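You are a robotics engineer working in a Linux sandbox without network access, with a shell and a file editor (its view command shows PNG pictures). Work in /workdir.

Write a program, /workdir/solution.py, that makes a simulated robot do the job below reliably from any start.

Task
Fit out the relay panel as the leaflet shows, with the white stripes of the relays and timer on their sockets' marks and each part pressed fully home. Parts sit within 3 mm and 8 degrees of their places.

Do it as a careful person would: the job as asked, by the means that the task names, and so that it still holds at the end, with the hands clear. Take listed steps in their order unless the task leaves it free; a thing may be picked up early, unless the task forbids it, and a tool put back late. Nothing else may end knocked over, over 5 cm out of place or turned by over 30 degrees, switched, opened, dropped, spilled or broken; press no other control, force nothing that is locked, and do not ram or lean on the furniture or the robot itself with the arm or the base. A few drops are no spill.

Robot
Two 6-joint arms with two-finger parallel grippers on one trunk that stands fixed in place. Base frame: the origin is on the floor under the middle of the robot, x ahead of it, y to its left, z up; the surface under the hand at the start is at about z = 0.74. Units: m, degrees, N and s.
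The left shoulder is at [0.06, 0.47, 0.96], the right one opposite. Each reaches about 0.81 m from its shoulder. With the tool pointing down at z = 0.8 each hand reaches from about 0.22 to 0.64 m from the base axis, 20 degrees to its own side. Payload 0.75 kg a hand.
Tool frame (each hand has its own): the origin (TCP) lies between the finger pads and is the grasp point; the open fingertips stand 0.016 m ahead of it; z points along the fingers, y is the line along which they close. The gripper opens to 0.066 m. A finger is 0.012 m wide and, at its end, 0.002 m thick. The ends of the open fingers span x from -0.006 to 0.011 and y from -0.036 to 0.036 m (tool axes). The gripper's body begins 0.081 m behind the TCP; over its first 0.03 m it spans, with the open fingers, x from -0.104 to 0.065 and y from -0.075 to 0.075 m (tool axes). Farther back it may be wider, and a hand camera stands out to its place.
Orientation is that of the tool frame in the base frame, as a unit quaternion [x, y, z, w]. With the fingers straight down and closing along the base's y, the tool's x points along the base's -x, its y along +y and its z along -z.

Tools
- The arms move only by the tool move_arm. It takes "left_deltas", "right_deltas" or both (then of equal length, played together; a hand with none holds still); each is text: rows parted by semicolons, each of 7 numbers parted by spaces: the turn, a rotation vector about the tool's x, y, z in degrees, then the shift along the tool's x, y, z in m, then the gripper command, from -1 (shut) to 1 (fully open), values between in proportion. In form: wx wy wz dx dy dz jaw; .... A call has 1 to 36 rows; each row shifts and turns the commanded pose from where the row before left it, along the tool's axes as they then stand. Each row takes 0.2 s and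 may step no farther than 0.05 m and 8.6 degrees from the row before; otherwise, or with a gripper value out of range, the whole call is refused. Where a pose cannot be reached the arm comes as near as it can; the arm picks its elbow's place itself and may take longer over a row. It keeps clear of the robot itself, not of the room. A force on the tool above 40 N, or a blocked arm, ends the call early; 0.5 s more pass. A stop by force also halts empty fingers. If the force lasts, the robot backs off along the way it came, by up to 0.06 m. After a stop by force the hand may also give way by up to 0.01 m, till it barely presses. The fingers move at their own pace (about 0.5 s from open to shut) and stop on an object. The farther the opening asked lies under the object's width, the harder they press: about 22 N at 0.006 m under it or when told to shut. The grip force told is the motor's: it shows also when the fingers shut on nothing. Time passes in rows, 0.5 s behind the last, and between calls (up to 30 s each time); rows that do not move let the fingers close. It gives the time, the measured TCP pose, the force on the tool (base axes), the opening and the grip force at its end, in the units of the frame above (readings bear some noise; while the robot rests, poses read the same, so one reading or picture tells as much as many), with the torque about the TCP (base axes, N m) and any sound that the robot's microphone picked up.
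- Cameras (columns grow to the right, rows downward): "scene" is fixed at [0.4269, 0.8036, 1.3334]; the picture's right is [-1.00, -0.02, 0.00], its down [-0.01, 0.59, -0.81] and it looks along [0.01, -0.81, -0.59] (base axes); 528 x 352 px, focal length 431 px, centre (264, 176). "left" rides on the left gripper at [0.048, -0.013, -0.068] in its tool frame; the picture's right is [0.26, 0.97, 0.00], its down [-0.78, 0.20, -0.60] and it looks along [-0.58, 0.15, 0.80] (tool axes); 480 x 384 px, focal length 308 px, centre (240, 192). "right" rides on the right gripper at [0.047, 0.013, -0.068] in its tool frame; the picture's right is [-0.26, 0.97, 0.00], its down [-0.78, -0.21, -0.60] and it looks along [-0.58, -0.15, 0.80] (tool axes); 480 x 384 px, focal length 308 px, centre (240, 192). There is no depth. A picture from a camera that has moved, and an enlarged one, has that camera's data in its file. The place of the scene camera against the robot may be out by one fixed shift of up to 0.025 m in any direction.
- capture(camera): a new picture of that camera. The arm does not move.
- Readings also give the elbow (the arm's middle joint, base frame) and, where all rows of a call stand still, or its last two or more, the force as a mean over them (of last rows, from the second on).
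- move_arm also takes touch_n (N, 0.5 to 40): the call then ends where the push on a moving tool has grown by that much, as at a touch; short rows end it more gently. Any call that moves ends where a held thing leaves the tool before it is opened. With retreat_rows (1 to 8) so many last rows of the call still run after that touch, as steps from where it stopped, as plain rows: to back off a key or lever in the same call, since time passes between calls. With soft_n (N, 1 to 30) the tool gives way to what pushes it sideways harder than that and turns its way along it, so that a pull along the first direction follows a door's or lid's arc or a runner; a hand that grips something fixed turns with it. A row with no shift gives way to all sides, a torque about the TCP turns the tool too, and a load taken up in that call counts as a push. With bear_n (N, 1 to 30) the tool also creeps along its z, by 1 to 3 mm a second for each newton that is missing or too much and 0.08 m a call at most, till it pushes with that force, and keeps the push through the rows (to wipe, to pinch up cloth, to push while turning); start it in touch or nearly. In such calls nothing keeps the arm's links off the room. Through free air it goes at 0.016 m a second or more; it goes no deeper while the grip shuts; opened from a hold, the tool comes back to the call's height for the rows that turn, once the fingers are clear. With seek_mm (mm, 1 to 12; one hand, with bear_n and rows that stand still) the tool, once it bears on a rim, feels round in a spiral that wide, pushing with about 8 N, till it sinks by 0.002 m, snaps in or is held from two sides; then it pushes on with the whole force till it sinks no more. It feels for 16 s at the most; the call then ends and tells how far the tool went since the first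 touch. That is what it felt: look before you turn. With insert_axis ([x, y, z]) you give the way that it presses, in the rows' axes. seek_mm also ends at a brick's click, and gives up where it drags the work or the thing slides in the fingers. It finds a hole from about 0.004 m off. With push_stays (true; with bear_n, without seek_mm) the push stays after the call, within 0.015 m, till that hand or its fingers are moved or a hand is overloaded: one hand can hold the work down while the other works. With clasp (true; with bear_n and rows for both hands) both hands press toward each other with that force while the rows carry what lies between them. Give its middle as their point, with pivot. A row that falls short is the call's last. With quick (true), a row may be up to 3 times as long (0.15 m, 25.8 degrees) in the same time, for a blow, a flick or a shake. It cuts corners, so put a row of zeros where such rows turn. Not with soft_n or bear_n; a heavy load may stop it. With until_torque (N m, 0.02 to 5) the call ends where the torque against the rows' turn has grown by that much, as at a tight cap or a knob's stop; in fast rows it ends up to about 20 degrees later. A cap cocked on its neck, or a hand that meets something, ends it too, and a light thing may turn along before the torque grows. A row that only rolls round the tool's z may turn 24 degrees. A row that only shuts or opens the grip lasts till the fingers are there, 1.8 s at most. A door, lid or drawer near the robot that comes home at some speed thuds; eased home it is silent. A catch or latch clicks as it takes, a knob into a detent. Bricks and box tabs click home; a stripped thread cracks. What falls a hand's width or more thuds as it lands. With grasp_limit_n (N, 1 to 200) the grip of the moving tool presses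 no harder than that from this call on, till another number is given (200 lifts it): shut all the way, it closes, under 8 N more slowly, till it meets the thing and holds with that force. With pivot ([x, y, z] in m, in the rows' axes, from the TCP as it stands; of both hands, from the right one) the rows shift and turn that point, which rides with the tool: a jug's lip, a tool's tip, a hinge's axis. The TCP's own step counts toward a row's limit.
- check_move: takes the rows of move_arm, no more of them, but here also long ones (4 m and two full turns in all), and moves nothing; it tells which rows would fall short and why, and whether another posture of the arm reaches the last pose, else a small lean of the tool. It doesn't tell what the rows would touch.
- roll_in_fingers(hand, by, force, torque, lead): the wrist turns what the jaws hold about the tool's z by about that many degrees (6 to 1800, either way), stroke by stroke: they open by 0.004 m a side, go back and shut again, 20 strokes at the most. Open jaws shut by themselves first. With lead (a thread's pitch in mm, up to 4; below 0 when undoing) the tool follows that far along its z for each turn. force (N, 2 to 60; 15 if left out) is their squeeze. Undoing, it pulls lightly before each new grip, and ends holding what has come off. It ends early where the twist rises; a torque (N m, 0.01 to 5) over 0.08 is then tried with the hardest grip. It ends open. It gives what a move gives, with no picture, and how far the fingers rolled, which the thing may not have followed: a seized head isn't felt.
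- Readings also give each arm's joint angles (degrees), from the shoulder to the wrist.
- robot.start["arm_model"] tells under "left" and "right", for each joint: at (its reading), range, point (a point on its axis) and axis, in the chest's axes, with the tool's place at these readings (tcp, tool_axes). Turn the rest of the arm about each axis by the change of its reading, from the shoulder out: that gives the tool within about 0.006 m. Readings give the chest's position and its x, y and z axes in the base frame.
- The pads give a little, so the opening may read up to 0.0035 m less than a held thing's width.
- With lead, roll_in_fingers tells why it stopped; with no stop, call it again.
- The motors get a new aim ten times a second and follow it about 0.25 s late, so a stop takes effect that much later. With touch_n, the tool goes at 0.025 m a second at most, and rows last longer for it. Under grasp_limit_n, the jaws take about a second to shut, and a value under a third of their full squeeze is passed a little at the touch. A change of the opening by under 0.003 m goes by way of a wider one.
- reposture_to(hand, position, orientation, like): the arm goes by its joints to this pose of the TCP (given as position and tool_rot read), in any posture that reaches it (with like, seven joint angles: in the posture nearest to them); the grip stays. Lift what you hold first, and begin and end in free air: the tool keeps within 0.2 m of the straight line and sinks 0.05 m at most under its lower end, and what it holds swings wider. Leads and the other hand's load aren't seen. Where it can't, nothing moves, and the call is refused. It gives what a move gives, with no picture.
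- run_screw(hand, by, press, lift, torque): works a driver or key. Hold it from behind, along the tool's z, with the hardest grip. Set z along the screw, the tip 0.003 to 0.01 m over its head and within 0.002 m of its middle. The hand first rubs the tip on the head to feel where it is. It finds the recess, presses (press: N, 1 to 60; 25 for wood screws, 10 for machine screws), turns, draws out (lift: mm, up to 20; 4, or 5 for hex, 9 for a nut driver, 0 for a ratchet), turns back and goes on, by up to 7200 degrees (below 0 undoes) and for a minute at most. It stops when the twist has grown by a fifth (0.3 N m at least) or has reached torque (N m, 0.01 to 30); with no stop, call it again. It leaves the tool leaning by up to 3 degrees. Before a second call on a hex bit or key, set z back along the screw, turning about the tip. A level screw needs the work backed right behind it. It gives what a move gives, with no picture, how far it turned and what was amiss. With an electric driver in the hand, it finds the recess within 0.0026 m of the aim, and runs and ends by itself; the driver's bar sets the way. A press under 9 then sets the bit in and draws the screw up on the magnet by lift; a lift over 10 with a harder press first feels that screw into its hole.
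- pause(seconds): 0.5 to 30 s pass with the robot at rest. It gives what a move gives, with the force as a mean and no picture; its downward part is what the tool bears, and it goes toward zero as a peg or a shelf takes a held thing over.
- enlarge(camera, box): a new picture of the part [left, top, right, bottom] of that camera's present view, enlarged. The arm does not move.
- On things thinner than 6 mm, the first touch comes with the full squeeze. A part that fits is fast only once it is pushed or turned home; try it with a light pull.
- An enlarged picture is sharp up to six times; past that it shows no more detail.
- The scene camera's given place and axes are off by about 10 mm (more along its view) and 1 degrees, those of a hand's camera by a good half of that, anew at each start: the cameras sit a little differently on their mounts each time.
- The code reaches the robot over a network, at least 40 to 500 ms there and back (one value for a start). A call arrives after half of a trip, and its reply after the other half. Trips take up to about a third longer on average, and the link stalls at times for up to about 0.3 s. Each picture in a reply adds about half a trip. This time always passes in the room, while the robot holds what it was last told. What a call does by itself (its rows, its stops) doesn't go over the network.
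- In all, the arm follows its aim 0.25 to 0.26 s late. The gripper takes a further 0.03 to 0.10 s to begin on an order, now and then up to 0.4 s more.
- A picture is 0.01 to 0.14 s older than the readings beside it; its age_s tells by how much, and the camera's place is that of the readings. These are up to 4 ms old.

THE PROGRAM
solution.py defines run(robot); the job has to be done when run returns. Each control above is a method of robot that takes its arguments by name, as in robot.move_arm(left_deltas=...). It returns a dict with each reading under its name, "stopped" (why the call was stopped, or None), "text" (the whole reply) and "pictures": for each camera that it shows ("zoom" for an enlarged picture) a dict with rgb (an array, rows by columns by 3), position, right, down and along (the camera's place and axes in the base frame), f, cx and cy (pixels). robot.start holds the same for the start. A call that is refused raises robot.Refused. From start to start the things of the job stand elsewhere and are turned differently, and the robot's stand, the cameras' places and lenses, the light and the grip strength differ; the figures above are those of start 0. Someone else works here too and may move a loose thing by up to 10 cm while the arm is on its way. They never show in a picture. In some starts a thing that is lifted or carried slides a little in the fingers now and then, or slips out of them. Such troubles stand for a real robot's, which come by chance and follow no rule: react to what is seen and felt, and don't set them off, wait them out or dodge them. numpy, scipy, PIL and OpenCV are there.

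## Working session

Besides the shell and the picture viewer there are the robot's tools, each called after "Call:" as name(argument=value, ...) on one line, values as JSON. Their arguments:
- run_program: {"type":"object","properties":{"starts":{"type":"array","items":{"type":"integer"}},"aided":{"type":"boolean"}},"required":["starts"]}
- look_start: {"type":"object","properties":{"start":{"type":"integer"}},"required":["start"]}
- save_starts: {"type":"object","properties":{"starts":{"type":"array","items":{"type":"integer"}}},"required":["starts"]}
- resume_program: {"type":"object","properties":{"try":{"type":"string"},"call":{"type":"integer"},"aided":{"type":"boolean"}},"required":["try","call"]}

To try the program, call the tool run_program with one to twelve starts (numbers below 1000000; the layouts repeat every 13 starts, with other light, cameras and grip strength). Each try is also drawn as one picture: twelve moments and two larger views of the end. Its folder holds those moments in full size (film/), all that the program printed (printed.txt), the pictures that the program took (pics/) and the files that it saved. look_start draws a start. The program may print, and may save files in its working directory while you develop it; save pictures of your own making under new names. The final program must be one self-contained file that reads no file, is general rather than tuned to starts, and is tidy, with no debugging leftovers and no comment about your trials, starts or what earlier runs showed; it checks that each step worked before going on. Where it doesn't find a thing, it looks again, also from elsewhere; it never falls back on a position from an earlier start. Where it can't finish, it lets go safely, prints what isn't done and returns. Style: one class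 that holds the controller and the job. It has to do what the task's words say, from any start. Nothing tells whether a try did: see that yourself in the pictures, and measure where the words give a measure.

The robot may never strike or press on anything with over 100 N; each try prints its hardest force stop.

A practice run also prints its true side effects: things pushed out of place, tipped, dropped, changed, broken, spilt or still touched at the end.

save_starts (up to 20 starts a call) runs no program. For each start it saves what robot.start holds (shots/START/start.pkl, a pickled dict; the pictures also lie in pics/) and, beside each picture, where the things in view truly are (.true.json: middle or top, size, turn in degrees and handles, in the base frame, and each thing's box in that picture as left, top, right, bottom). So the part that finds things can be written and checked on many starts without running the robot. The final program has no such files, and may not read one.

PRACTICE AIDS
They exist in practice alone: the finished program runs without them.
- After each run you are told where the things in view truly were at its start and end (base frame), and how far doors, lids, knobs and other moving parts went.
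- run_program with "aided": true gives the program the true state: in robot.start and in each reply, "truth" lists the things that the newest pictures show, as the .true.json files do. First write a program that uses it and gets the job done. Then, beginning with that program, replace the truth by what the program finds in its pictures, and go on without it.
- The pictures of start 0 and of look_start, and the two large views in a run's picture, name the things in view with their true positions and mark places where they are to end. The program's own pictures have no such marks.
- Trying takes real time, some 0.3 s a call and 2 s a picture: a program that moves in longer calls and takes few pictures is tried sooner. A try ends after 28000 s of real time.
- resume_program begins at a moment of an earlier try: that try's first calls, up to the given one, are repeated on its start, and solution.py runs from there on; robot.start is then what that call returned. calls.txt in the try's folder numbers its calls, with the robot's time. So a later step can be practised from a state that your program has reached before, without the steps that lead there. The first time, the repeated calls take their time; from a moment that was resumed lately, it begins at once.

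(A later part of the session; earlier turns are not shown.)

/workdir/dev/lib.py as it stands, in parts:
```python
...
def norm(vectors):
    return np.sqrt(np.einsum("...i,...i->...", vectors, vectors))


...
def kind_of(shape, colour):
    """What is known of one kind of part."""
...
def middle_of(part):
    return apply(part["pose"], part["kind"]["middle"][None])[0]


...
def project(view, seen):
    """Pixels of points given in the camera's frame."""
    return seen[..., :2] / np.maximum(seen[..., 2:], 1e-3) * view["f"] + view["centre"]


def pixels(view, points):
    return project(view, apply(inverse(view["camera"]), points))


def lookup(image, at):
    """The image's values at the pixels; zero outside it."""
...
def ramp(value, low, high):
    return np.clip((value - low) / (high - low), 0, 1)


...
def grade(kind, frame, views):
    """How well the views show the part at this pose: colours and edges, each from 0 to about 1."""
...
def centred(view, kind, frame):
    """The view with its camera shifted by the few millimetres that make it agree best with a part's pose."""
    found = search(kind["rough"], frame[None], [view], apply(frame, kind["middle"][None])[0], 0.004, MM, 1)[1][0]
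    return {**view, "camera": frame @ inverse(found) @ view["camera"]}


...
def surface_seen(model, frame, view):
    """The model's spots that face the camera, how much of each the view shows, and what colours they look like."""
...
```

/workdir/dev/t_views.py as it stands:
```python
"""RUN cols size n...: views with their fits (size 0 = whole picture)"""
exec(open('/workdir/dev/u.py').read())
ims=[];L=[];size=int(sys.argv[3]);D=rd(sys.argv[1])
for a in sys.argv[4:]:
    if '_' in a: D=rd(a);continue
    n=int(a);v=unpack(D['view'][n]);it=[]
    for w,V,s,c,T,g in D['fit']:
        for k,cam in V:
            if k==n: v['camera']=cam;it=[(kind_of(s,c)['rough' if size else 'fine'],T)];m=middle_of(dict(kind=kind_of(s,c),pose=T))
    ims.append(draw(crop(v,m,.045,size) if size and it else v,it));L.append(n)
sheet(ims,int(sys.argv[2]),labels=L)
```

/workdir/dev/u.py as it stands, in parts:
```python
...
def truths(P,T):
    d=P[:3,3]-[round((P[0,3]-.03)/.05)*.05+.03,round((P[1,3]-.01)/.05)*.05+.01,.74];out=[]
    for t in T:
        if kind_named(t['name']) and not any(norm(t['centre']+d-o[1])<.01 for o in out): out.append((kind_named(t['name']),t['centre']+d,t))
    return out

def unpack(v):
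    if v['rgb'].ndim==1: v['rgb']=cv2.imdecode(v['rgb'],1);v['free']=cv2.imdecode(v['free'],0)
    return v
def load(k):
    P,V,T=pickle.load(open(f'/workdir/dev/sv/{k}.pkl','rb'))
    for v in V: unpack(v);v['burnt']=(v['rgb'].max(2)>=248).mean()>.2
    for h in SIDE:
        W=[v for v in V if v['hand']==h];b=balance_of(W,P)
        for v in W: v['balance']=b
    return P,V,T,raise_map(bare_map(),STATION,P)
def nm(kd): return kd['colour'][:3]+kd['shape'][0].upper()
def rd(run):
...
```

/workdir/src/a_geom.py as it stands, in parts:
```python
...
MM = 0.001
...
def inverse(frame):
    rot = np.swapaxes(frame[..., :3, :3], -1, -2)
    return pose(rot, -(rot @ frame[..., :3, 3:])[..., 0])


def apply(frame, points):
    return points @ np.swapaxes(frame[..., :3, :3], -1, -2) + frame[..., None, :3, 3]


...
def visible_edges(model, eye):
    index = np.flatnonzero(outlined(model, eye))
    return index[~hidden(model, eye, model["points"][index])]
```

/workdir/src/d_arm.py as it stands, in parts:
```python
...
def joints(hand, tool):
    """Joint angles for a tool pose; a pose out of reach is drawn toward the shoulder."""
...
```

View /workdir/view/b.png

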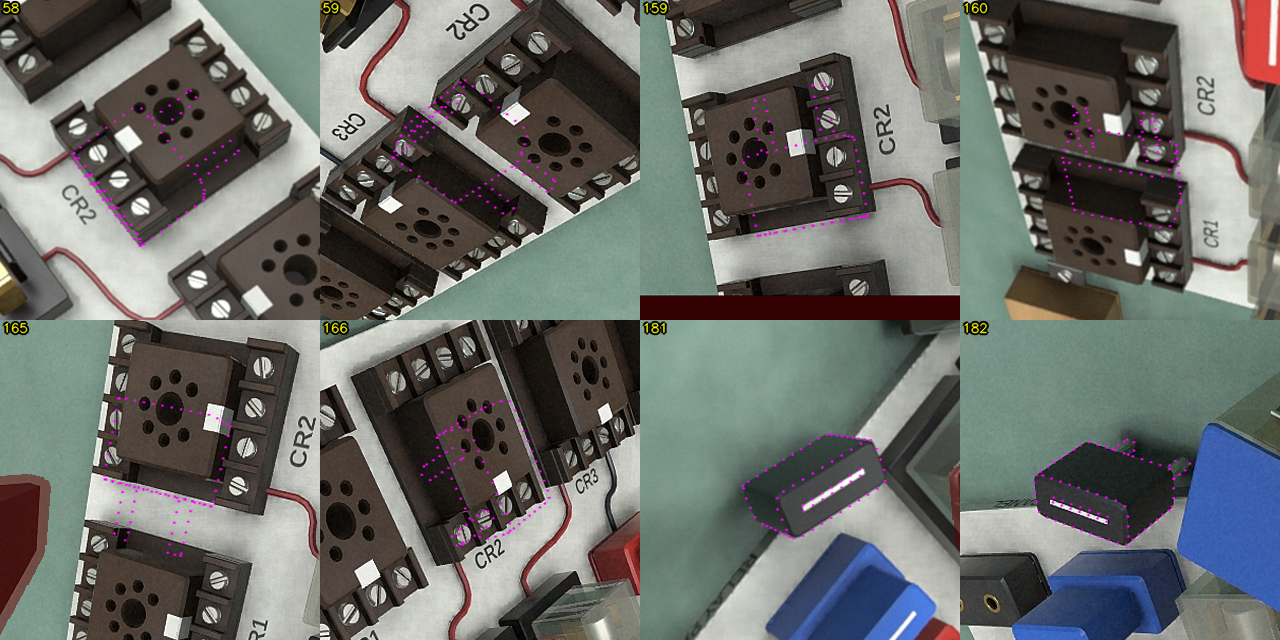

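View /workdir/view/a.png

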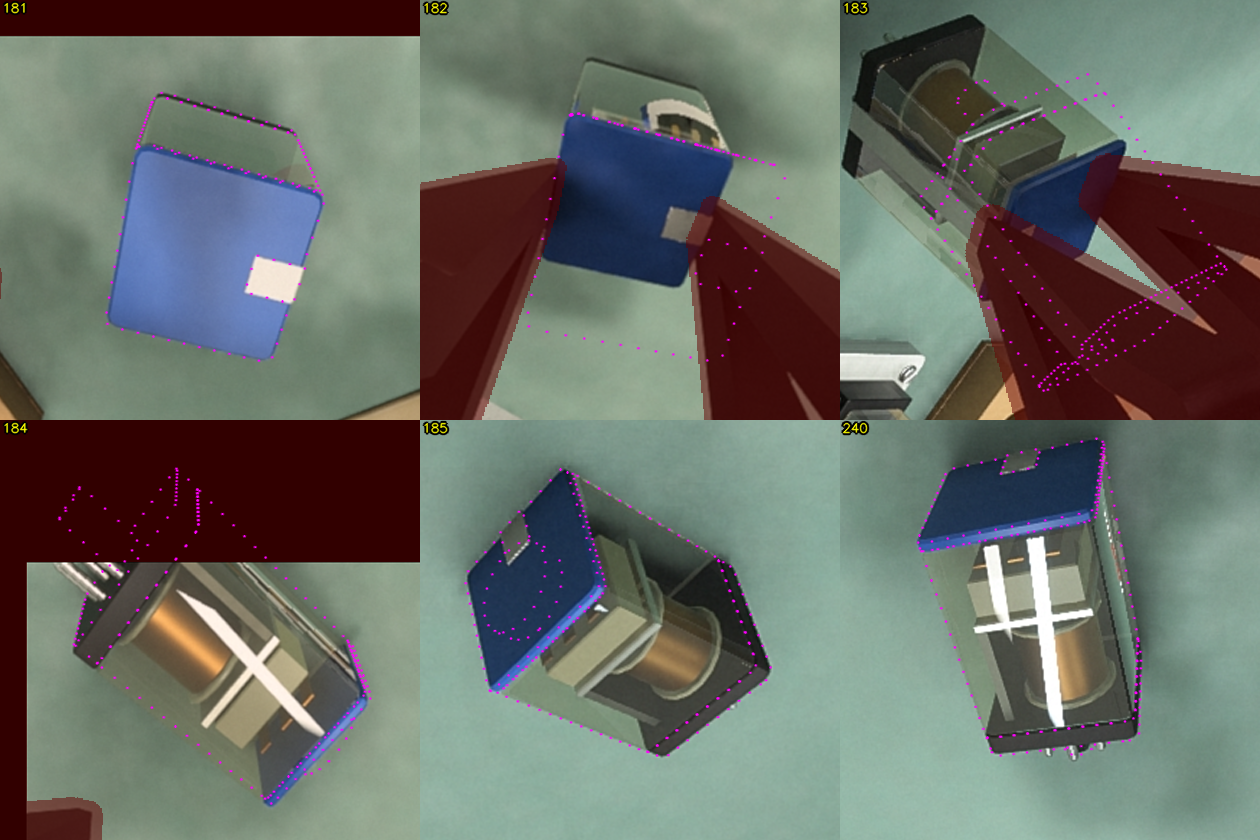

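```bash
cd /workdir
cat src/c_vision.py
```

```text
# ---------------------------------------------------------------- pictures

LOOK_DOWN = np.diag([1.0, -1.0, -1.0])
DIRECTIONS = 8


def camera_of(picture):
    left, _, right = np.linalg.svd(np.array([picture["right"], picture["down"], picture["along"]]).T)
    return pose(left @ right, picture["position"])


def make_view(picture, camera):
    """A picture with its camera's pose; `free` marks the pixels that show the room."""
    rgb = np.ascontiguousarray(picture["rgb"], np.uint8)
    return {"rgb": rgb, "camera": camera, "f": picture["f"], "free": np.ones(rgb.shape[:2], np.uint8),
            "centre": np.array([picture["cx"], picture["cy"]]) - 0.5, "burnt": (rgb.max(2) >= 248).mean() > 0.2,
            "balance": np.ones(3, np.float32)}


def lens(view):
    return np.array([[view["f"], 0, view["centre"][0]], [0, view["f"], view["centre"][1]], [0, 0, 1]])


def project(view, seen):
    """Pixels of points given in the camera's frame."""
    return seen[..., :2] / np.maximum(seen[..., 2:], 1e-3) * view["f"] + view["centre"]


def pixels(view, points):
    return project(view, apply(inverse(view["camera"]), points))


def lookup(image, at):
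    """The image's values at the pixels; zero outside it."""
    column, row = np.moveaxis(np.rint(at).astype(int), -1, 0)
    rows, columns = image.shape[:2]
    values = image[row.clip(0, rows - 1), column.clip(0, columns - 1)]
    values[(row < 0) | (row >= rows) | (column < 0) | (column >= columns)] = 0
    return values


def without(view, things, grow):
    """The view with these solids, each lot at its pose, left out; `grow` is a margin in millimetres."""
    free = view["free"].copy()
    for solids, frame in things:
        for rings, _ in solids:
            seen = apply(inverse(view["camera"]) @ frame, rings.reshape(-1, 3))
            if seen[:, 2].max() > 0.02:
                hull = cv2.convexHull(np.rint(project(view, seen).clip(-3e4, 3e4)).astype(np.int32))
                cv2.fillConvexPoly(free, hull, 0)
                cv2.polylines(free, [hull], True, 0, 1 + int(2 * grow * MM * view["f"] / seen[:, 2].max()))
    return {**view, "free": free}


def rectify(view, site, half, pixel):
    """The view as if its camera looked straight down, cut to a square round the site."""
    count = int(half / pixel)
    eye = view["camera"][:3, 3]
    seen = LOOK_DOWN @ (site - eye)
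    out = {**view, "camera": pose(LOOK_DOWN, eye), "f": seen[2] / pixel, "centre": count - seen[:2] / pixel}
    warp = lens(out) @ LOOK_DOWN @ view["camera"][:3, :3] @ np.linalg.inv(lens(view))
    smooth = cv2.GaussianBlur(view["rgb"], (0, 0), 0.4 * pixel * view["f"] / norm(seen))
    out["rgb"] = cv2.warpPerspective(smooth, warp, (2 * count + 1,) * 2, borderMode=cv2.BORDER_REPLICATE)
    out["free"] = cv2.warpPerspective(view["free"], warp, (2 * count + 1,) * 2, flags=cv2.INTER_NEAREST)
    return out


def ramp(value, low, high):
    return np.clip((value - low) / (high - low), 0, 1)


def colour_classes(rgb):
    hsv = cv2.cvtColor(rgb.reshape(-1, 1, 3).astype(np.float32), cv2.COLOR_RGB2HSV).reshape(rgb.shape)
    hue, depth, light = np.moveaxis(hsv, -1, 0)
    depth = depth * light / (light + 12)

    def tint(middle, width, pale, deep):
        return ramp(np.abs((hue - middle + 180) % 360 - 180), width + 6, width) * ramp(depth, pale, deep)

    mat = tint(158, 24, 0.07, 0.12) * ramp(depth, 0.46, 0.38) * ramp(light, 30, 50)
    plain = ramp(depth, 0.3, 0.18) * (1 - mat)
    return {"red": tint(357, 11, 0.2, 0.35), "orange": tint(21, 8, 0.35, 0.6), "yellow": tint(50, 7, 0.35, 0.5),
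            "green": tint(138, 16, 0.33, 0.45), "blue": tint(221, 11, 0.2, 0.35), "mat": mat,
            "wood": tint(37, 13, 0.13, 0.2), "brass": tint(45, 12, 0.2, 0.35), "clear": 0.5 * (1 - mat),
            "black": ramp(light, 140, 80) * ramp(depth * light, 35, 22) * (1 - mat),
            "white": plain * ramp(light, 100, 190), "grey": plain * ramp(light, 40, 65), "steel": 0.8 * plain}


@functools.cache
def burnt_classes():
    """Tables of the colour classes for a burnt-out picture, where a full channel may stand for a far brighter one."""
    tables = colour_classes(np.moveaxis(np.mgrid[4:384:8, 4:384:8, 4:384:8], 0, -1))
    for axis in range(3):
        tables = {name: np.maximum.reduceat(table, range(32), axis) for name, table in tables.items()}
    return tables


def likeness(view, rgb):
    """How much each of these pixels of the view looks like each of the colours that the models name, from 0 to 1."""
    like = colour_classes(rgb * view["balance"])
    full = (rgb.max(-1) >= 248) & (view["burnt"] | (rgb.min(-1) < 228))
    index = tuple(rgb[full].T // 8)
    for name, table in burnt_classes().items():
        like[name][full] = table[index]
    return like


def edge_maps(view):
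    """For each direction, how surely an edge of that direction runs near each pixel."""
    image = view["rgb"].astype(np.float32)
    dx, dy = (cv2.Sobel(image, -1, *order, scale=0.125) for order in ((1, 0), (0, 1)))
    xx, yy, xy = (dx * dx).sum(2), (dy * dy).sum(2), (dx * dy).sum(2)
    contrast = (xx + yy) / (image.mean(2) + 40) ** 2
    strength = contrast / (contrast + 0.1 ** 2) * np.minimum(contrast / cv2.dilate(contrast + 1e-9, None) * 1.5, 1)
    angle = np.arctan2(2 * xy, xx - yy)
    maps = [strength * ramp(np.cos(angle - 2 * np.pi * k / DIRECTIONS), 0.5, 0.95) for k in range(DIRECTIONS)]
    maps = np.array([cv2.GaussianBlur(cv2.dilate(one, None), (0, 0), 0.9) for one in maps])
    return maps - cv2.blur(maps.mean(0), (9, 9)) - 0.1


def search(model, frames, views, site, reach, pixel, stride=2):
    """Tries each of the poses at every level shift up to `reach`; gives the scores and the best shifted poses."""
    span = norm(apply(frames, model["corners"][::3]) - site).max()
    steps = np.arange(-int(reach / pixel / stride), int(reach / pixel / stride) + 1) * stride
    across, down = (grid.ravel() for grid in np.meshgrid(steps, steps))
    names, colours = np.unique(model["colours"], return_inverse=True)
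    total = np.zeros((len(frames), len(across)), np.float32)
    for view in views:
        view = rectify(view, site, reach + 1.4 * span, pixel)
        like, size = likeness(view, view["rgb"]), len(view["rgb"])
        cues = (np.concatenate([edge_maps(view), [like[name] - 0.35 for name in names]]) * view["free"]).ravel()
        to_camera = inverse(view["camera"]) @ frames
        eyes = inverse(to_camera)[:, None, :3, 3]
        at = project(view, apply(to_camera, model["points"]))
        run = project(view, apply(to_camera, model["points"] + pixel * model["tangents"])) - at
        direction = np.rint(np.arctan2(run[..., 0], -run[..., 1]) / np.pi * DIRECTIONS).astype(int) % DIRECTIONS
        facing = (unit(eyes - model["spots"]) * model["spot_normals"]).sum(-1).clip(0)
        weights = np.hstack([outlined(model, eyes) * norm(run).clip(0, 1), facing]).astype(np.float32)
        channel = np.hstack([direction, np.broadcast_to(DIRECTIONS + colours, facing.shape)])
        at = np.hstack([at, project(view, apply(to_camera, model["spots"]))])
        at = np.rint(at).astype(int).clip(steps[-1], size - 1 - steps[-1])
        index = (channel * size + at[..., 1]) * size + at[..., 0]
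        for score, weight, place in zip(total, weights, index):
            score += weight[weight > 0] @ cues[place[weight > 0, None] + down * size + across]
    best = total.argmax(1)
    return total.max(1), shift(across[best] * pixel, -down[best] * pixel) @ frames


def find_edges(model, frame, view, reach):
    """For each visible point on the model's edges, the three strongest picture edges across it."""
    to_camera = inverse(view["camera"]) @ frame
    index = visible_edges(model, inverse(to_camera)[:3, 3])
    seen = apply(to_camera, model["points"][index])
    at = project(view, seen)
    run = project(view, seen + model["tangents"][index] @ to_camera[:3, :3].T * 1e-4) - at
    keep = (seen[:, 2] > 0.02) & (lookup(view["free"], at) > 0) & (norm(run) * seen[:, 2] > 0.25e-4 * view["f"])
    if not keep.any():
        return None
    index, at, run = index[keep], at[keep], unit(run[keep])
    normal = run[:, ::-1] * [1, -1]
    steps = np.arange(-reach - 1.5, reach + 1.6, 0.5)
    line = (at[:, None] + steps[:, None] * normal[:, None]).astype(np.float32)
    profile = sum(cv2.remap(view["rgb"], line + (k * run[:, None]).astype(np.float32), None, cv2.INTER_LINEAR,
                            borderMode=cv2.BORDER_REPLICATE).astype(np.float32) for k in (-1.5, -0.5, 0.5, 1.5))
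    profile = cv2.GaussianBlur(profile / 4, (5, 1), 1.0)
    slope = norm(profile[:, 2:] - profile[:, :-2])
    before, here, after = slope[:, :-2], slope[:, 1:-1], slope[:, 2:]
    contrast = np.where((here > before) & (here >= after), here / (profile[:, 2:-2].mean(2) + 40), 0)
    place = steps[2:-2] + 0.25 * (after - before) / np.maximum(2 * here - before - after, 1e-6)
    order = np.argsort(-contrast, 1)[:, :3]
    contrast, place = np.take_along_axis(contrast, order, 1), np.take_along_axis(place, order, 1).clip(-99, 99)
    return {"index": index, "normal": normal, "level": (at * normal).sum(1)[:, None] + place,
            "weight": contrast ** 2 / (contrast ** 2 + 0.1 ** 2) * np.sqrt(contrast / (contrast[:, :1] + 1e-9))}


def misfit(model, frame, view, edges, blur):
    """How far each edge point is off in pixels, its weight, and how a nudge of the model moves it."""
    to_camera, points, normal = inverse(view["camera"]) @ frame, model["points"][edges["index"]], edges["normal"]
    seen = apply(to_camera, points)
    off = edges["level"] - (project(view, seen) * normal).sum(1)[:, None]
    weight = edges["weight"] * np.exp(-0.5 * (off / blur) ** 2)
    support = weight.sum(1)
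    rate = np.c_[normal, -(normal * seen[:, :2]).sum(1) / seen[:, 2]] * view["f"] / seen[:, 2:] @ to_camera[:3, :3]
    return (weight * off).sum(1) / (support + 1e-12), support / (support + 0.15), np.c_[rate, np.cross(points, rate)]


def refine(model, frame, views, blurs, prior, anchor=None):
    """Fits the model's edges to the views, from coarse to fine; `blurs` are in millimetres.

    Gives the pose, the information that the views hold on it, and the share of the edges that were found.
    """
    anchor = frame if anchor is None else anchor
    for blur in blurs:
        widths = [max(blur * MM * view["f"] / norm(view["camera"][:3, 3] - frame[:3, 3]), 0.6) for view in views]
        found = [find_edges(model, frame, view, 2.5 * width) for view, width in zip(views, widths)]
        for _ in range(4):
            information, pull, weights = np.zeros((6, 6)), -prior @ offset(anchor, frame), [np.zeros(3)]
            for view, edges, width in zip(views, found, widths):
                if edges:
                    off, weight, rate = misfit(model, frame, view, edges, width)
                    information += rate.T * weight @ rate / width ** 2
                    pull += rate.T @ (weight * off) / width ** 2
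                    weights.append(weight)
            frame = frame @ nudge(np.linalg.solve(information + prior, pull))
    return frame, information, np.concatenate(weights).mean()


def find_mount(view, opening):
    """Where a hand's camera truly sits on its tool, from the outline of the open fingers."""
    model = make_model(finger_solids(opening)[:2], 0.7)
    model["crease"][:] = False
    model["normals"][:, model["points"][:, 2] < -0.022] = 0
    index = visible_edges(model, view["camera"][:3, 3])
    points, outward = model["points"][index], unit(model["normals"].sum(0)[index]) * 0.8 * MM
    light = ramp(cv2.GaussianBlur(view["rgb"].max(2).astype(np.float32), (0, 0), 1.0), 30, 100)
    moves = np.stack(np.meshgrid(*[np.linspace(-22, 22, 41) * MM] * 3), -1).reshape(41, -1, 1, 3)
    contrast = np.array([(lookup(light, pixels(view, (points + outward)[::3] + move))
                          - lookup(light, pixels(view, (points - outward)[::3] + move))).sum(1) for move in moves])
    start = pose(at=moves.reshape(-1, 3)[contrast.argmax()])
    fingers, _, support = refine(model, start, [view], (1, 0.5, 0.25, 0.2), stiffness(5, 0.4), np.eye(4))
    return inverse(fingers) @ view["camera"], support


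def balance_of(views, panel):
    """The gains that take the colour cast out of a camera, judged by the mat round the panel."""
    mat = apply(panel, np.array([(x, y, 0) for x in (-0.13, -0.11, 0.11, 0.13) for y in np.arange(-0.25, 0.15, 0.01)]))
    colours = np.concatenate([lookup(view["rgb"] * view["free"][..., None], pixels(view, mat)) for view in views])
    colours = colours[(colours.min(1) > 40) & (colours.max(1) < 248)]
    return np.float32([0.84, 1, 0.945] / np.median(colours / colours[:, 1:2], 0) if len(colours) > 30 else [1, 1, 1])
```

```bash
cd /workdir && cat src/d_arm.py; cd dev; python3 - <<'E'
from u import *
D=rd('030_start91')
for h,o,r,T,f,tm,op in D['move']:
    if 1490<tm<1530: print(h,tm,len(o),(T[:3,3]*1e3).round(),T[:3,2],joints(h,o[-1]).round(),joints(h,r).round(),f,op)
E
```

```text
# ---------------------------------------------------------------- the arms' geometry

SIDE = {"left": 1, "right": -1}
OTHER = {"left": "right", "right": "left"}
SHOULDER = {hand: np.array([0.06, 0.47 * side, 0.96]) for hand, side in SIDE.items()}
ELBOW_AHEAD, UPPER_ARM, FOREARM, HAND = 0.0595, 0.3, 0.3, 0.1997
STRETCH = 0.602
FULL_OPENING = 0.066
PARKED = np.array([0.0, -35, 115, 0, 90, 0])
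JOINT_ENDS = np.array([170, 69.8, 170, 170, 122, 173])
SPRINGS = np.array([250, 330, 280, 65, 110, 30])


def forward(hand, angles):
    """Tool pose for joint angles in degrees."""
    waist, shoulder, elbow, twist, wrist, roll = np.moveaxis(angles, -1, 0)
    return (shift(*SHOULDER[hand]) @ turn("z", waist) @ turn("y", shoulder) @ shift(ELBOW_AHEAD, 0, UPPER_ARM)
            @ turn("y", elbow) @ shift(z=FOREARM) @ turn("z", twist) @ turn("y", wrist) @ turn("z", roll)
            @ shift(z=HAND))


def wrist_of(hand, tool):
    return tool[..., :3, 3] - HAND * tool[..., :3, 2] - SHOULDER[hand]


def joints(hand, tool):
    """Joint angles for a tool pose; a pose out of reach is drawn toward the shoulder."""
    x, y, z = np.moveaxis(wrist_of(hand, tool), -1, 0)
    out = np.minimum(np.hypot(x, y), np.sqrt(np.maximum(STRETCH ** 2 - z ** 2, 0)))
    upper, kink = np.hypot(ELBOW_AHEAD, UPPER_ARM), np.arctan2(ELBOW_AHEAD, UPPER_ARM)
    bend = np.arccos(np.clip((out ** 2 + z ** 2 - upper ** 2 - FOREARM ** 2) / (2 * upper * FOREARM), -1, 1))
    lean = np.arctan2(out, z) - np.arctan2(FOREARM * np.sin(bend), upper + FOREARM * np.cos(bend))
    waist = np.arctan2(y, x)
    forearm = turn("z", np.degrees(waist)) @ turn("y", np.degrees(lean + bend))
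    rest = np.swapaxes(forearm, -1, -2) @ tool
    return np.degrees(np.stack([waist, lean - kink, bend + kink, np.arctan2(rest[..., 1, 2], rest[..., 0, 2]),
                                np.arccos(np.clip(rest[..., 2, 2], -1, 1)),
                                np.arctan2(rest[..., 2, 1], -rest[..., 2, 0])], -1))


def strain(hand, tool):
    """How near a pose takes the arm to its limits: 0 is easy, infinite is out of reach."""
    waist, shoulder, elbow, twist, wrist, roll = np.moveaxis(joints(hand, tool), -1, 0)
    near = np.array([ramp(norm(wrist_of(hand, tool)), 0.54, 0.595), ramp(np.abs(waist), 90, 110),
                     ramp(shoulder, 63, 69.5), ramp(elbow, 130, 150), ramp(np.abs(twist), 60, 120),
                     ramp(wrist, 35, 14), ramp(wrist, 105, 120), ramp(np.abs(roll), 150, 168)])
    return np.where(near.max(0) < 1, (near ** 2).sum(0), np.inf)


def droop(angles):
    """How far gravity pulls each joint past its command, after a move downward."""
    shoulder, elbow, _, wrist = np.moveaxis(np.radians(angles[..., 1:5]), -1, 0)
    reach = np.stack([np.sin(shoulder + 0.2), np.sin(shoulder + elbow), np.sin(shoulder + elbow + wrist)], -1)
    return reach @ np.array([[0, 0.5, 0, 0, 0, 0], [0, 0.3, 0.1, 0, 0, 0], [0, 0.1, 0.1, 0, 0.1, 0]])


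def pushing(hand, tool, depth):
    """The pose to aim at, about `depth` lower, so that the soft joints push straight down from this one."""
    angles = joints(hand, tool)
    levers = (forward(hand, angles + 0.01 * np.eye(6))[:, 2, 3] - forward(hand, angles)[2, 3]) / 0.01
    return forward(hand, angles - depth * levers / SPRINGS / (levers ** 2 / SPRINGS).sum())


def between(a, b, shares):
    """Poses along the straight way from a to b."""
    return a @ nudge(offset(a, b) * np.asarray(shares)[:, None])


def paced(path, stride):
    """Picks the rows of a move from a finely divided path, so that it starts and ends gently."""
    steps = offset(path[:-1], path[1:])
    along = np.r_[0, np.cumsum(np.maximum(norm(steps[:, :3]) / stride, norm(steps[:, 3:]) / np.radians(7.5)))]
    count = int(along[-1]) + 4
    pace = np.minimum(np.minimum(np.arange(1, count + 1) / 2, np.arange(count, 0, -1) / 4), 1)
    place = np.interp(np.cumsum(pace) / pace.sum() * along[-1], along, np.arange(len(path)))
    index = np.minimum(place.astype(int), len(steps) - 1)
    return path[index] @ nudge(steps[index] * (place - index)[:, None])


def hand_points(opening):
    """Points on the fingers and, with some room to spare, round the gripper, its camera and the wrist."""
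    def grid(x0, x1, y0, y1, z, step):
        xs, ys = (np.linspace(a, b, int((b - a) / step) + 2) for a, b in ((x0, x1), (y0, y1)))
        return [(x, y, z) for x in xs for y in ys]

    levels, spans = (-72, -47, -28, 17), ((-33, -33, -19, -1), (33, 33, 18, 8), (0, 2, 4, 0), (36, 32, 23, 2))
    finger = np.array([point for z in (17, 14, 11, 8, 4, 0, -5, -10, -16, -22, -28, -37, -47, -60)
                       for point in grid(*(np.interp(z, levels, span) for span in spans), z, 10)])
    finger = finger * MM + [0, opening / 2, 0]
    body = (grid(-44, 30, -86, 86, -67, 13) + grid(-44, 30, -86, 86, -100, 22) + grid(42, 71, -30, 30, -63, 13)
            + grid(42, 71, -30, 30, -90, 15) + grid(-110, -50, -29, 29, -89, 15) + grid(-127, -60, -29, 29, -108, 20))
    for z in (-130, -165, -200, -235):
        body += grid(-48, 35, -40, 40, z, 28)
    return np.vstack([finger, finger * [1, -1, 1], np.array(body) * MM])


# ---------------------------------------------------------------- calibration

JOINT_DOUBT = [0.9, 0.5, 0.5, 3.0, 2.5, 3.0]
MOUNT_DOUBT = [0.15 * MM] * 3 + [np.radians(0.3)] * 3


def panel_pose(errors):
    return shift(errors[0], errors[1], TABLE) @ turn("z", errors[2])


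def arm_errors(errors, hand):
    """A hand's joint offsets and the nudge of its camera, out of all the calibrated numbers."""
    return errors[3:].reshape(2, 2, 6)[list(SIDE).index(hand)]


def calibrate(errors, mounts, sightings):
    """Finds the panel's place and the arms' errors that explain where the cameras saw the panel."""
    doubt = np.r_[1, 1, 30, (JOINT_DOUBT + MOUNT_DOUBT) * 2]
    stacks = {hand: [np.array(column) for column in zip(*seen)] for hand, seen in sightings.items() if seen}

    def misfits(guess):
        rows = []
        for hand, (angles, cameras, scales) in stacks.items():
            offsets, mount = arm_errors(guess, hand)
            expected = forward(hand, angles + offsets) @ nudge(mount) @ mounts[hand]
            rows.append(scales @ offset(expected, panel_pose(guess) @ cameras)[..., None])
        return np.concatenate(rows)[..., 0]

    for outlier in (1e6, 100, 20):
        now = misfits(errors)
        rates = np.array([(misfits(errors + step) - now).ravel() / 1e-4 for step in np.diag(doubt) * 1e-4])
        weighted = rates * np.repeat(1 / (1 + (now ** 2).sum(1) / outlier), 6)
        errors = errors - doubt * np.linalg.solve(weighted @ rates.T + np.eye(len(doubt)),
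                                                  weighted @ now.ravel() + errors / doubt)
    return errors


# ---------------------------------------------------------------- the height of things on the bench

CELL = 0.002
MAP_CORNER = np.array([0.15, -0.8])
MAP_SIZE = (420, 792)


def cells(points):
    return ((points[..., :2] - MAP_CORNER) / CELL)[..., ::-1]


def bare_map():
    """The bench, and the robot's own base at its near edge."""
    heights = np.full(MAP_SIZE, TABLE, np.float32)
    heights[:int((0.19 - MAP_CORNER[0]) / CELL)] = 0.84
    return heights


def raise_map(heights, solids, frame):
    """Enters the solids, standing at this pose, in a map of heights."""
    for rings, _ in solids:
        rings = apply(frame, rings)
        normals, anchors = facets(rings)
        at = cells(rings.reshape(-1, 3))[:, ::-1]
        box = tuple(slice(*np.clip([int(low), int(high) + 2], 0, size))
                    for low, high, size in zip(at.min(0), at.max(0), MAP_SIZE))
        ground = np.moveaxis(np.mgrid[box], 0, -1) * CELL + MAP_CORNER
        rise = np.where(np.abs(normals[:, 2]) < 1e-6, 1e-6, normals[:, 2])
        level = ((normals * anchors).sum(1) - ground @ normals[:, :2].T) / rise
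        top, bottom = level[..., rise > 0].min(-1), level[..., rise < 0].max(-1)
        heights[box] = np.maximum(heights[box], np.where(top > bottom, top, 0))
    return heights


def padded(heights, margin):
    """The map with everything grown sideways by the margin."""
    size = 2 * round(margin / CELL) + 1
    return cv2.dilate(heights, cv2.getStructuringElement(cv2.MORPH_ELLIPSE, (size, size)))


def headroom(heights, frames, points):
    """How far the points stand above the map, at the least, for each of the poses."""
    placed = apply(frames, points)
    return (placed[..., 2] - np.maximum(lookup(heights, cells(placed).clip(0)), TABLE)).min(-1)


def finger_plane(tool):
    """The steepest way up along which the fingers slide past what lies between them."""
    return unit(UP - tool[:3, 1] * tool[2, 1])
left 1490.9 24 [616. 235. 835.] [-0.01 -0.74 -0.68] [ -9.  56.  54. -51.  72. 100.] [ -9.  56.  54. -51.  72. 100.] [0.6, 0.4, 1.4] 0.0299
right 1495.6 21 [498.  26. 920.] [ 0.17  0.87 -0.47] [38. 42. 72. 81. 36. 14.] [38. 42. 73. 81. 36. 14.] [-4.7, -4.8, 1.8] 0.0659
left 1498.0 7 [614. 236. 804.] [-0.01 -0.73 -0.68] [ -9.  59.  53. -52.  71. 102.] [ -8.  60.  54. -51.  71. 102.] [-6.2, 1.8, 1.5] 0.0299
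left 1499.0 3 [616. 235. 803.] [-0.01 -0.73 -0.68] [ -9.  60.  52. -51.  71. 102.] [ -9.  60.  53. -51.  71. 102.] [-7.5, 2.0, 1.7] 0.0299
left 1500.4 3 [616. 234. 802.] [-0.01 -0.73 -0.69] [ -9.  59.  53. -51.  70. 101.] [ -9.  60.  54. -51.  70. 101.] [-3.9, -0.3, 0.9] 0.0299
left 1519.0 4 [613. 235. 784.] [ 0.03 -0.74 -0.67] [ -9.  59.  53. -51.  70. 101.] [ -9.  60.  58. -54.  66. 107.] [8.1, -7.1, 3.9] 0.0299
left 1521.7 4 [612. 252. 774.] [ 0.02 -0.73 -0.69] [ -9.  60.  58. -54.  66. 107.] [ -7.  60.  59. -53.  67. 106.] [1.7, -0.4, 1.8] 0.052
left 1523.2 6 [609. 252. 777.] [ 0.   -0.72 -0.69] [ -9.  52.  59. -52.  70. 100.] [ -7.  60.  59. -52.  67. 104.] [-0.5, 0.1, 1.0] 0.0661
left 1528.2 18 [601. 285. 875.] [ 0.29 -0.34 -0.89] [-13.  35.  78. -22.  49. 144.] [-13.  35.  78. -21.  49. 144.] [0.3, -0.2, 1.8] 0.052
left 1529.6 4 [601. 286. 874.] [ 0.29 -0.34 -0.89] [-13.  35.  78. -22.  49. 144.] [-13.  35.  78. -21.  49. 144.] [-1.2, -0.7, 0.6] 0.0661
```

```bash
cd /workdir && grep -n -E " 15(19|2[0-9])\.[0-9] s" runs/030_start91/calls.txt | cut -c1-420; grep -n -E " 168[0-3]\.[0-9] s" runs/030_start90/calls.txt | cut -c1-300; ls runs/030_start91/pics | wc -l; cd dev; python3 t_views.py 030_start91 2 0 186 187 188 189
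```

```text
700:700 1519.0 s move_arm
701:701 1519.1 s capture
702:702 1519.3 s enlarge
703:703 1521.7 s move_arm
704:704 1523.2 s move_arm
705:705 1524.2 s reposture_to
706:706 1528.2 s move_arm
707:707 1529.6 s move_arm
708:708 1529.7 s enlarge
706:706 1681.2 s move_arm
707:707 1682.5 s move_arm
482
```

View /workdir/view/a.png

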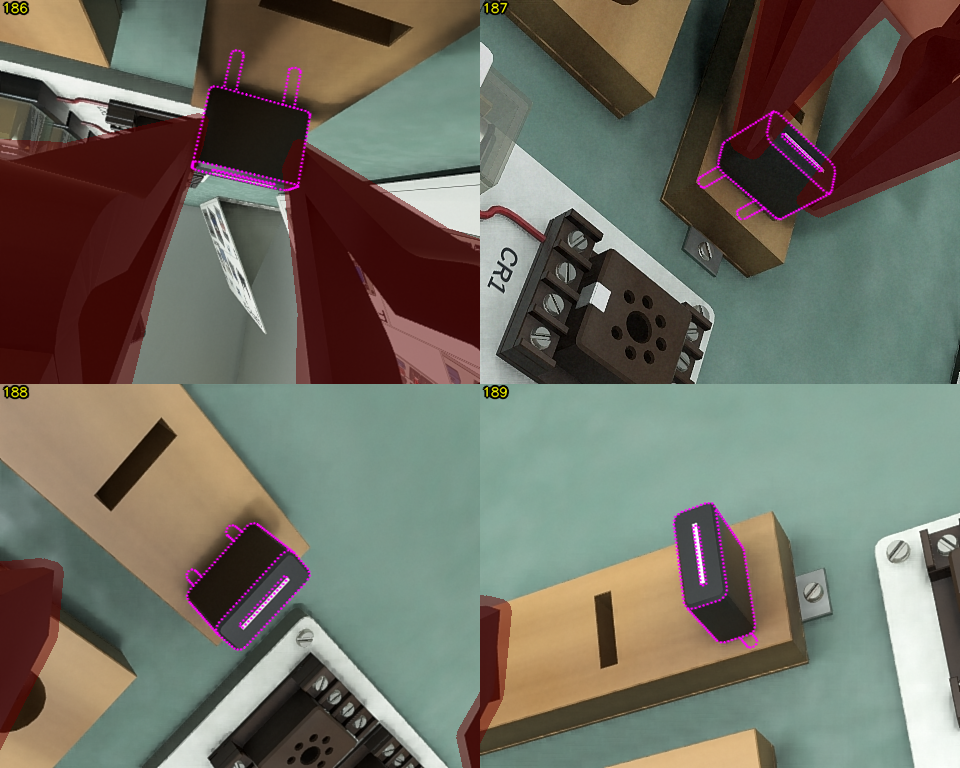

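```bash
cd /workdir/dev && cat > t_ph.py <<'E'
from u import *
out=[]
for r in sorted(glob.glob('/workdir/runs/02[378]_*')+glob.glob('/workdir/runs/030_*')):
    r=r.split('/')[-1];D=rd(r)
    if 'P' not in D: continue
    for w,V,s,c,T,g in D['fit']:
        if w!='inspect': continue
        kd=kind_of(s,c);views=[{**D['view'][k],'camera':cam} for k,cam in V];p=dict(kind=kd,pose=T)
        tr=truths(D['P'],sum([v['truth'] for v in views],[]))
        e=min([norm(t[1]-middle_of(p)) for t in tr if t[0] is kd]+[1])
        out.append((r,[k for k,_ in V],s,c,T,e,views,D['P'],g))
pickle.dump(out,open('insp.pkl','wb'));print(len(out),sum(o[5]>.008 for o in out))
E
time python3 t_ph.py; ls -la insp.pkl
```

```text
796 125
-rw-r--r-- 1 agent agent 387109250 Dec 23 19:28 insp.pkl
real	0m4.314s
user	0m2.505s
sys	0m1.757s
```

```bash
cd /workdir/dev && sed -n 95,199p ../src/a_geom.py; cat > t_ph2.py <<'E'
from u import *
O=pickle.load(open('insp.pkl','rb'))
def busy(p,views):
    model,out=p['kind']['fine'],[]
    for v in views:
        mm=MM*v['f']/norm(v['camera'][:3,3]-middle_of(p))
        free=v['free'].copy()
        M=inverse(v['camera'])@p['pose'];idx=visible_edges(model,inverse(M)[:3,3])
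        for u in np.rint(project(v,apply(M,model['points'][idx]))).astype(int): cv2.circle(free,tuple(map(int,u)),int(1.8*mm+.5),0,-1)
        rgb=cv2.GaussianBlur(v['rgb'],(0,0),1.0)
        k=2*int(.7*mm)+1
        b=cv2.morphologyEx(rgb,cv2.MORPH_GRADIENT,np.ones((k,k))).max(2)/(rgb.max(2)+40.)
        index,weight,like=surface_seen(model,p['pose'],{**v,'free':free})
        weight=weight*(model['colours'][index]==p['kind']['colour'])
        out.append(weight@ramp(lookup(b,pixels(v,apply(p['pose'],model['spots'][index]))),.15,.3)/(weight.sum()+1))
    return np.array(out)
R=[]
for r,n,s,c,T,e,views,P,g in O:
    if s!='plug' and e<.008: continue
    views=[unpack(dict(v)) for v in views];p=dict(kind=kind_of(s,c),pose=T)
    vs=[centred(v,p['kind'],T) for v in views]
    col,ed=grade(p['kind'],T,vs);gr=2*col*(ed-.2)
    ok=gr>=.4 and ed>=max(.66,.85-gr/4)
    b=busy(p,vs) if s=='plug' else np.zeros(1)
    R.append((r,n,s,c,e,gr,ed,b,ok))
    if (e>.008 and ed>.62 and gr>.4) or (e<.008 and (b.mean()>.08 or ed<.74)): print(r,n,nm(p['kind']),'e %.0f g %.2f o %.2f'%(e*1e3,gr,ed),b,'OK' if ok else '')
t=np.array([(x[6],x[7].mean()) for x in R if x[4]<.008]);print(len(t),np.percentile(t,[0,5,50,95,100],axis=0).T)
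E
time python3 t_ph2.py
```

```text
# ---------------------------------------------------------------- solid models

def prism(outline, z0, z1, colour, frame=np.eye(4)):
    """Convex solid: the rings of corners at its two ends, and its colour."""
    rings = [np.c_[outline, np.full(len(outline), z)] * MM for z in (z0, z1)]
    return apply(frame, np.array(rings)), colour


def block(x, y, long, wide, z0, z1, colour, radius=0.0):
    steps = (0, 45, 90) if radius else (0,)
    outline = [(x + sx * (long / 2 - radius) + radius * np.cos(np.radians(90 * k + a)),
                y + sy * (wide / 2 - radius) + radius * np.sin(np.radians(90 * k + a)))
               for k, (sx, sy) in enumerate(((1, 1), (-1, 1), (-1, -1), (1, -1))) for a in steps]
    return prism(outline, z0, z1, colour)


def rod(x, y, radius, z0, z1, colour, frame=np.eye(4), sides=16):
    angles = np.arange(sides) * 2 * np.pi / sides
    return prism(np.c_[x + radius * np.cos(angles), y + radius * np.sin(angles)], z0, z1, colour, frame)


def facets(rings):
    """Normals of a solid's sides and two ends, and a point on each."""
    low, high = rings
    sides = unit(np.cross(np.roll(low, -1, 0) - high, np.roll(high, -1, 0) - low))
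    ends = [unit(np.cross(ring, np.roll(ring, -1, 0)).sum(0)) for ring in (low[::-1], high)]
    return np.vstack([sides, ends]), np.vstack([low, low[:1], high[:1]])


def edges_of(rings):
    """Both ends of each edge and the normals of the two faces that meet in it.

    A solid thinner than 0.3 mm is a print on a surface: it has its outline only.
    """
    low, high = rings
    normals = facets(rings)[0]
    sides, bottom, top = normals[:-2], normals[[-2] * len(low)], normals[[-1] * len(low)]
    if norm(high[0] - low[0]) < 0.3 * MM:
        return np.stack([high, np.roll(high, -1, 0), top, top], 1)
    return np.concatenate([np.stack([high, np.roll(high, -1, 0), top, sides], 1),
                           np.stack([low, np.roll(low, -1, 0), bottom, sides], 1),
                           np.stack([low, high, sides, np.roll(sides, 1, 0)], 1)])


def make_model(solids, spacing):
    """Samples the edges and faces of the solids about every `spacing` mm."""
    spacing *= MM
    random = np.random.default_rng(0)
    edges = np.concatenate([edges_of(rings) for rings, _ in solids])
    lengths = norm(edges[:, 1] - edges[:, 0])
    ends = np.cumsum(lengths)
    along = np.arange(spacing / 2, ends[-1], spacing)
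    index = np.searchsorted(ends, along)
    share = (ends[index] - along) / lengths[index]
    a, b, first, second = edges[index].transpose(1, 0, 2)
    bend = (first * second).sum(1)
    spots, spot_normals, colours, hulls = [], [], [], []
    for rings, colour in solids:
        low, high = rings
        normals, anchors = facets(rings)
        if norm(high[0] - low[0]) >= 0.3 * MM or len(low) == 4:
            middle = rings.mean((0, 1))
            hulls.append((normals, (normals * anchors).sum(1), middle, norm(rings - middle).max()))
        faces = [np.array([low[k - 1], low[k], high[k], high[k - 1]]) for k in np.roll(range(len(low)), -1)]
        for face, normal in zip(faces + [low, high], normals):
            for p, q in zip(face[1:-1] - face[0], face[2:] - face[0]):
                count = int(norm(np.cross(p, q)) / 2 / (2 * spacing) ** 2 + random.random())
                mix = (random.random(2) + np.arange(count)[:, None] * [0.7549, 0.5698]) % 1
                mix = np.where(mix.sum(1, keepdims=True) > 1, 1 - mix, mix)
                spots += list(face[0] + mix @ [p, q])
                spot_normals += [normal] * count
                colours += [colour] * count
    spots, spot_normals, colours = np.array(spots), np.array(spot_normals), np.array(colours)
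    bare = np.all([((spots + spot_normals * 1e-4) @ hull[0].T > hull[1]).any(1) for hull in hulls], 0)
    corners = np.concatenate([rings.reshape(-1, 3) for rings, _ in solids])
    return {"points": b + (a - b) * share[:, None], "tangents": unit(b - a), "normals": np.array([first, second]),
            "crease": (bend < 0.5) | (bend > 0.9999), "hulls": hulls, "corners": corners,
            "index": index, "share": share,
            "spots": spots[bare], "spot_normals": spot_normals[bare], "colours": colours[bare]}


def hidden(model, eye, points, skin=-0.05 * MM):
    """Which of the points the model hides from the eye; all in the model's frame."""
    out = np.zeros(len(points), bool)
    rays = eye - points
    towards = unit(rays)
    for normals, levels, middle, radius in model["hulls"]:
        distance = max(norm(eye - middle), radius)
        near = np.flatnonzero(towards @ (eye - middle) >= np.sqrt(distance ** 2 - radius ** 2))
        rate = normals @ rays[near].T
        when = ((levels + skin)[:, None] - normals @ points[near].T) / np.where(np.abs(rate) < 1e-9, 1e-9, rate)
        out[near] |= np.where(rate > -1e-9, when, 1).min(0) > np.where(rate <= -1e-9, when, 0).max(0)
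    return out


def outlined(model, eye):
    """Which edge points would show from the eye if nothing stood in front of them."""
    first, second = ((normal * (eye - model["points"])).sum(-1) > 0 for normal in model["normals"])
    return (first ^ second) | (first & second & model["crease"])


def visible_edges(model, eye):
    index = np.flatnonzero(outlined(model, eye))
    return index[~hidden(model, eye, model["points"][index])]
023_start67 [108, 109] greC e 260 g 1.30 o 0.83 [0.] OK
023_start67 [115, 116] greC e 231 g 1.30 o 0.84 [0.] OK
023_start67 [122, 123] greC e 80 g 1.24 o 0.83 [0.] OK
023_start67 [150, 151] blaP e 4 g 1.13 o 0.76 [0.08 0.18] OK
023_start68 [45, 46] greR e 107 g 1.07 o 0.81 [0.] OK
023_start68 [57, 58] bluR e 105 g 0.51 o 0.77 [0.] OK
023_start68 [106, 107] greC e 266 g 1.16 o 0.77 [0.] OK
023_start68 [118, 119] greC e 318 g 1.13 o 0.76 [0.] OK
023_start68 [125, 126] greC e 1000 g 1.32 o 0.82 [0.] OK
023_start68 [175, 176] bluR e 227 g 0.47 o 0.70 [0.] 
023_start68 [187, 188] bluR e 226 g 0.48 o 0.69 [0.] 
023_start68 [196, 197] bluR e 218 g 0.72 o 0.83 [0.] OK
023_start68 [205, 206] bluR e 227 g 0.51 o 0.73 [0.] OK
023_start68 [212, 213] bluR e 218 g 0.57 o 0.77 [0.] OK
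023_start68 [221, 222] bluR e 227 g 0.49 o 0.71 [0.] 
023_start68 [228, 229] bluR e 219 g 0.72 o 0.83 [0.] OK
023_start68 [237, 238] bluR e 227 g 0.51 o 0.72 [0.] OK
023_start68 [244, 245] bluR e 218 g 0.73 o 0.83 [0.] OK
023_start68 [253, 254] bluR e 227 g 0.52 o 0.73 [0.] OK
023_start68 [260, 261] bluR e 217 g 0.66 o 0.79 [0.] OK
023_start68 [269, 270] bluR e 227 g 0.49 o 0.72 [0.] 
023_start68 [272, 273] bluR e 226 g 0.44 o 0.65 [0.] 
023_start68 [302, 303] bluR e 314 g 0.48 o 0.69 [0.] 
023_start68 [308, 309] bluR e 192 g 0.61 o 0.79 [0.] OK
023_start68 [317, 318] bluR e 313 g 0.53 o 0.76 [0.] OK
023_start68 [323, 324] bluR e 190 g 0.60 o 0.78 [0.] OK
023_start68 [332, 333] bluR e 314 g 0.52 o 0.75 [0.] OK
023_start68 [338, 339] bluR e 195 g 0.69 o 0.80 [0.] OK
023_start68 [347, 348] bluR e 314 g 0.52 o 0.75 [0.] OK
023_start68 [353, 354] bluR e 194 g 0.67 o 0.81 [0.] OK
023_start68 [362, 363] bluR e 314 g 0.53 o 0.76 [0.] OK
023_start68 [368, 369] bluR e 194 g 0.70 o 0.81 [0.] OK
023_start68 [377, 378] bluR e 314 g 0.51 o 0.75 [0.] OK
023_start68 [383, 384] bluR e 193 g 0.65 o 0.78 [0.] OK
023_start68 [392, 393] bluR e 313 g 0.51 o 0.74 [0.] OK
023_start70 [104, 105] greC e 286 g 1.11 o 0.79 [0.] OK
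023_start70 [116, 117] greC e 253 g 1.18 o 0.82 [0.] OK
023_start70 [123, 124] greC e 1000 g 1.21 o 0.83 [0.] OK
023_start70 [135, 136] redP e 3 g 0.91 o 0.71 [0.05 0.04] OK
023_start70 [138, 139] redP e 15 g 0.93 o 0.73 [0.09 0.03] OK
027_start66 [40, 41] yelP e 1 g 1.06 o 0.76 [0.14 0.1 ] OK
027_start66 [106, 107] yelP e 3 g 1.20 o 0.80 [0.11 0.06] OK
027_start66 [114, 115] yelP e 2 g 1.15 o 0.80 [0.09 0.11] OK
027_start68 [59, 60] blaP e 301 g 0.69 o 0.64 [0.24 0.26] 
028_start74 [29, 30] bluP e 1 g 1.05 o 0.76 [0.1  0.06] OK
028_start74 [47, 48] greR e 215 g 0.77 o 0.79 [0.] OK
028_start74 [88, 89] greR e 315 g 0.68 o 0.62 [0.] 
028_start74 [206, 207] greR e 281 g 0.71 o 0.63 [0.] 
028_start74 [262, 263] greR e 289 g 0.76 o 0.71 [0.] OK
028_start74 [496, 497] greR e 729 g 0.47 o 0.64 [0.] 
030_start87 [41, 42] greR e 216 g 0.81 o 0.79 [0.] OK
030_start89 [58, 59] blaP e 140 g 0.80 o 0.67 [0.53 0.49] OK
030_start89 [159, 160] blaP e 141 g 0.85 o 0.66 [0.41 0.35] OK
030_start89 [162, 163] blaP e 145 g 0.77 o 0.67 [0.48 0.23] OK
030_start89 [165, 166] blaP e 157 g 0.84 o 0.64 [0.35 0.47] 
030_start89 [168, 169] blaP e 159 g 0.81 o 0.70 [0.38 0.08] OK
030_start89 [171, 172] blaP e 167 g 0.73 o 0.64 [0.58 0.7 ] 
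030_start90 [64, 65] blaP e 252 g 0.80 o 0.65 [0.34 0.4 ] 
030_start90 [184, 185] greR e 309 g 0.72 o 0.72 [0.] OK
030_start92 [117, 118] yelP e 3 g 1.17 o 0.80 [0.1  0.08] OK
158 [[0.71 0.76 0.82 0.85 0.86]
 [0.   0.   0.   0.07 0.13]]
real	0m8.465s
user	0m8.545s
sys	0m0.276s
```

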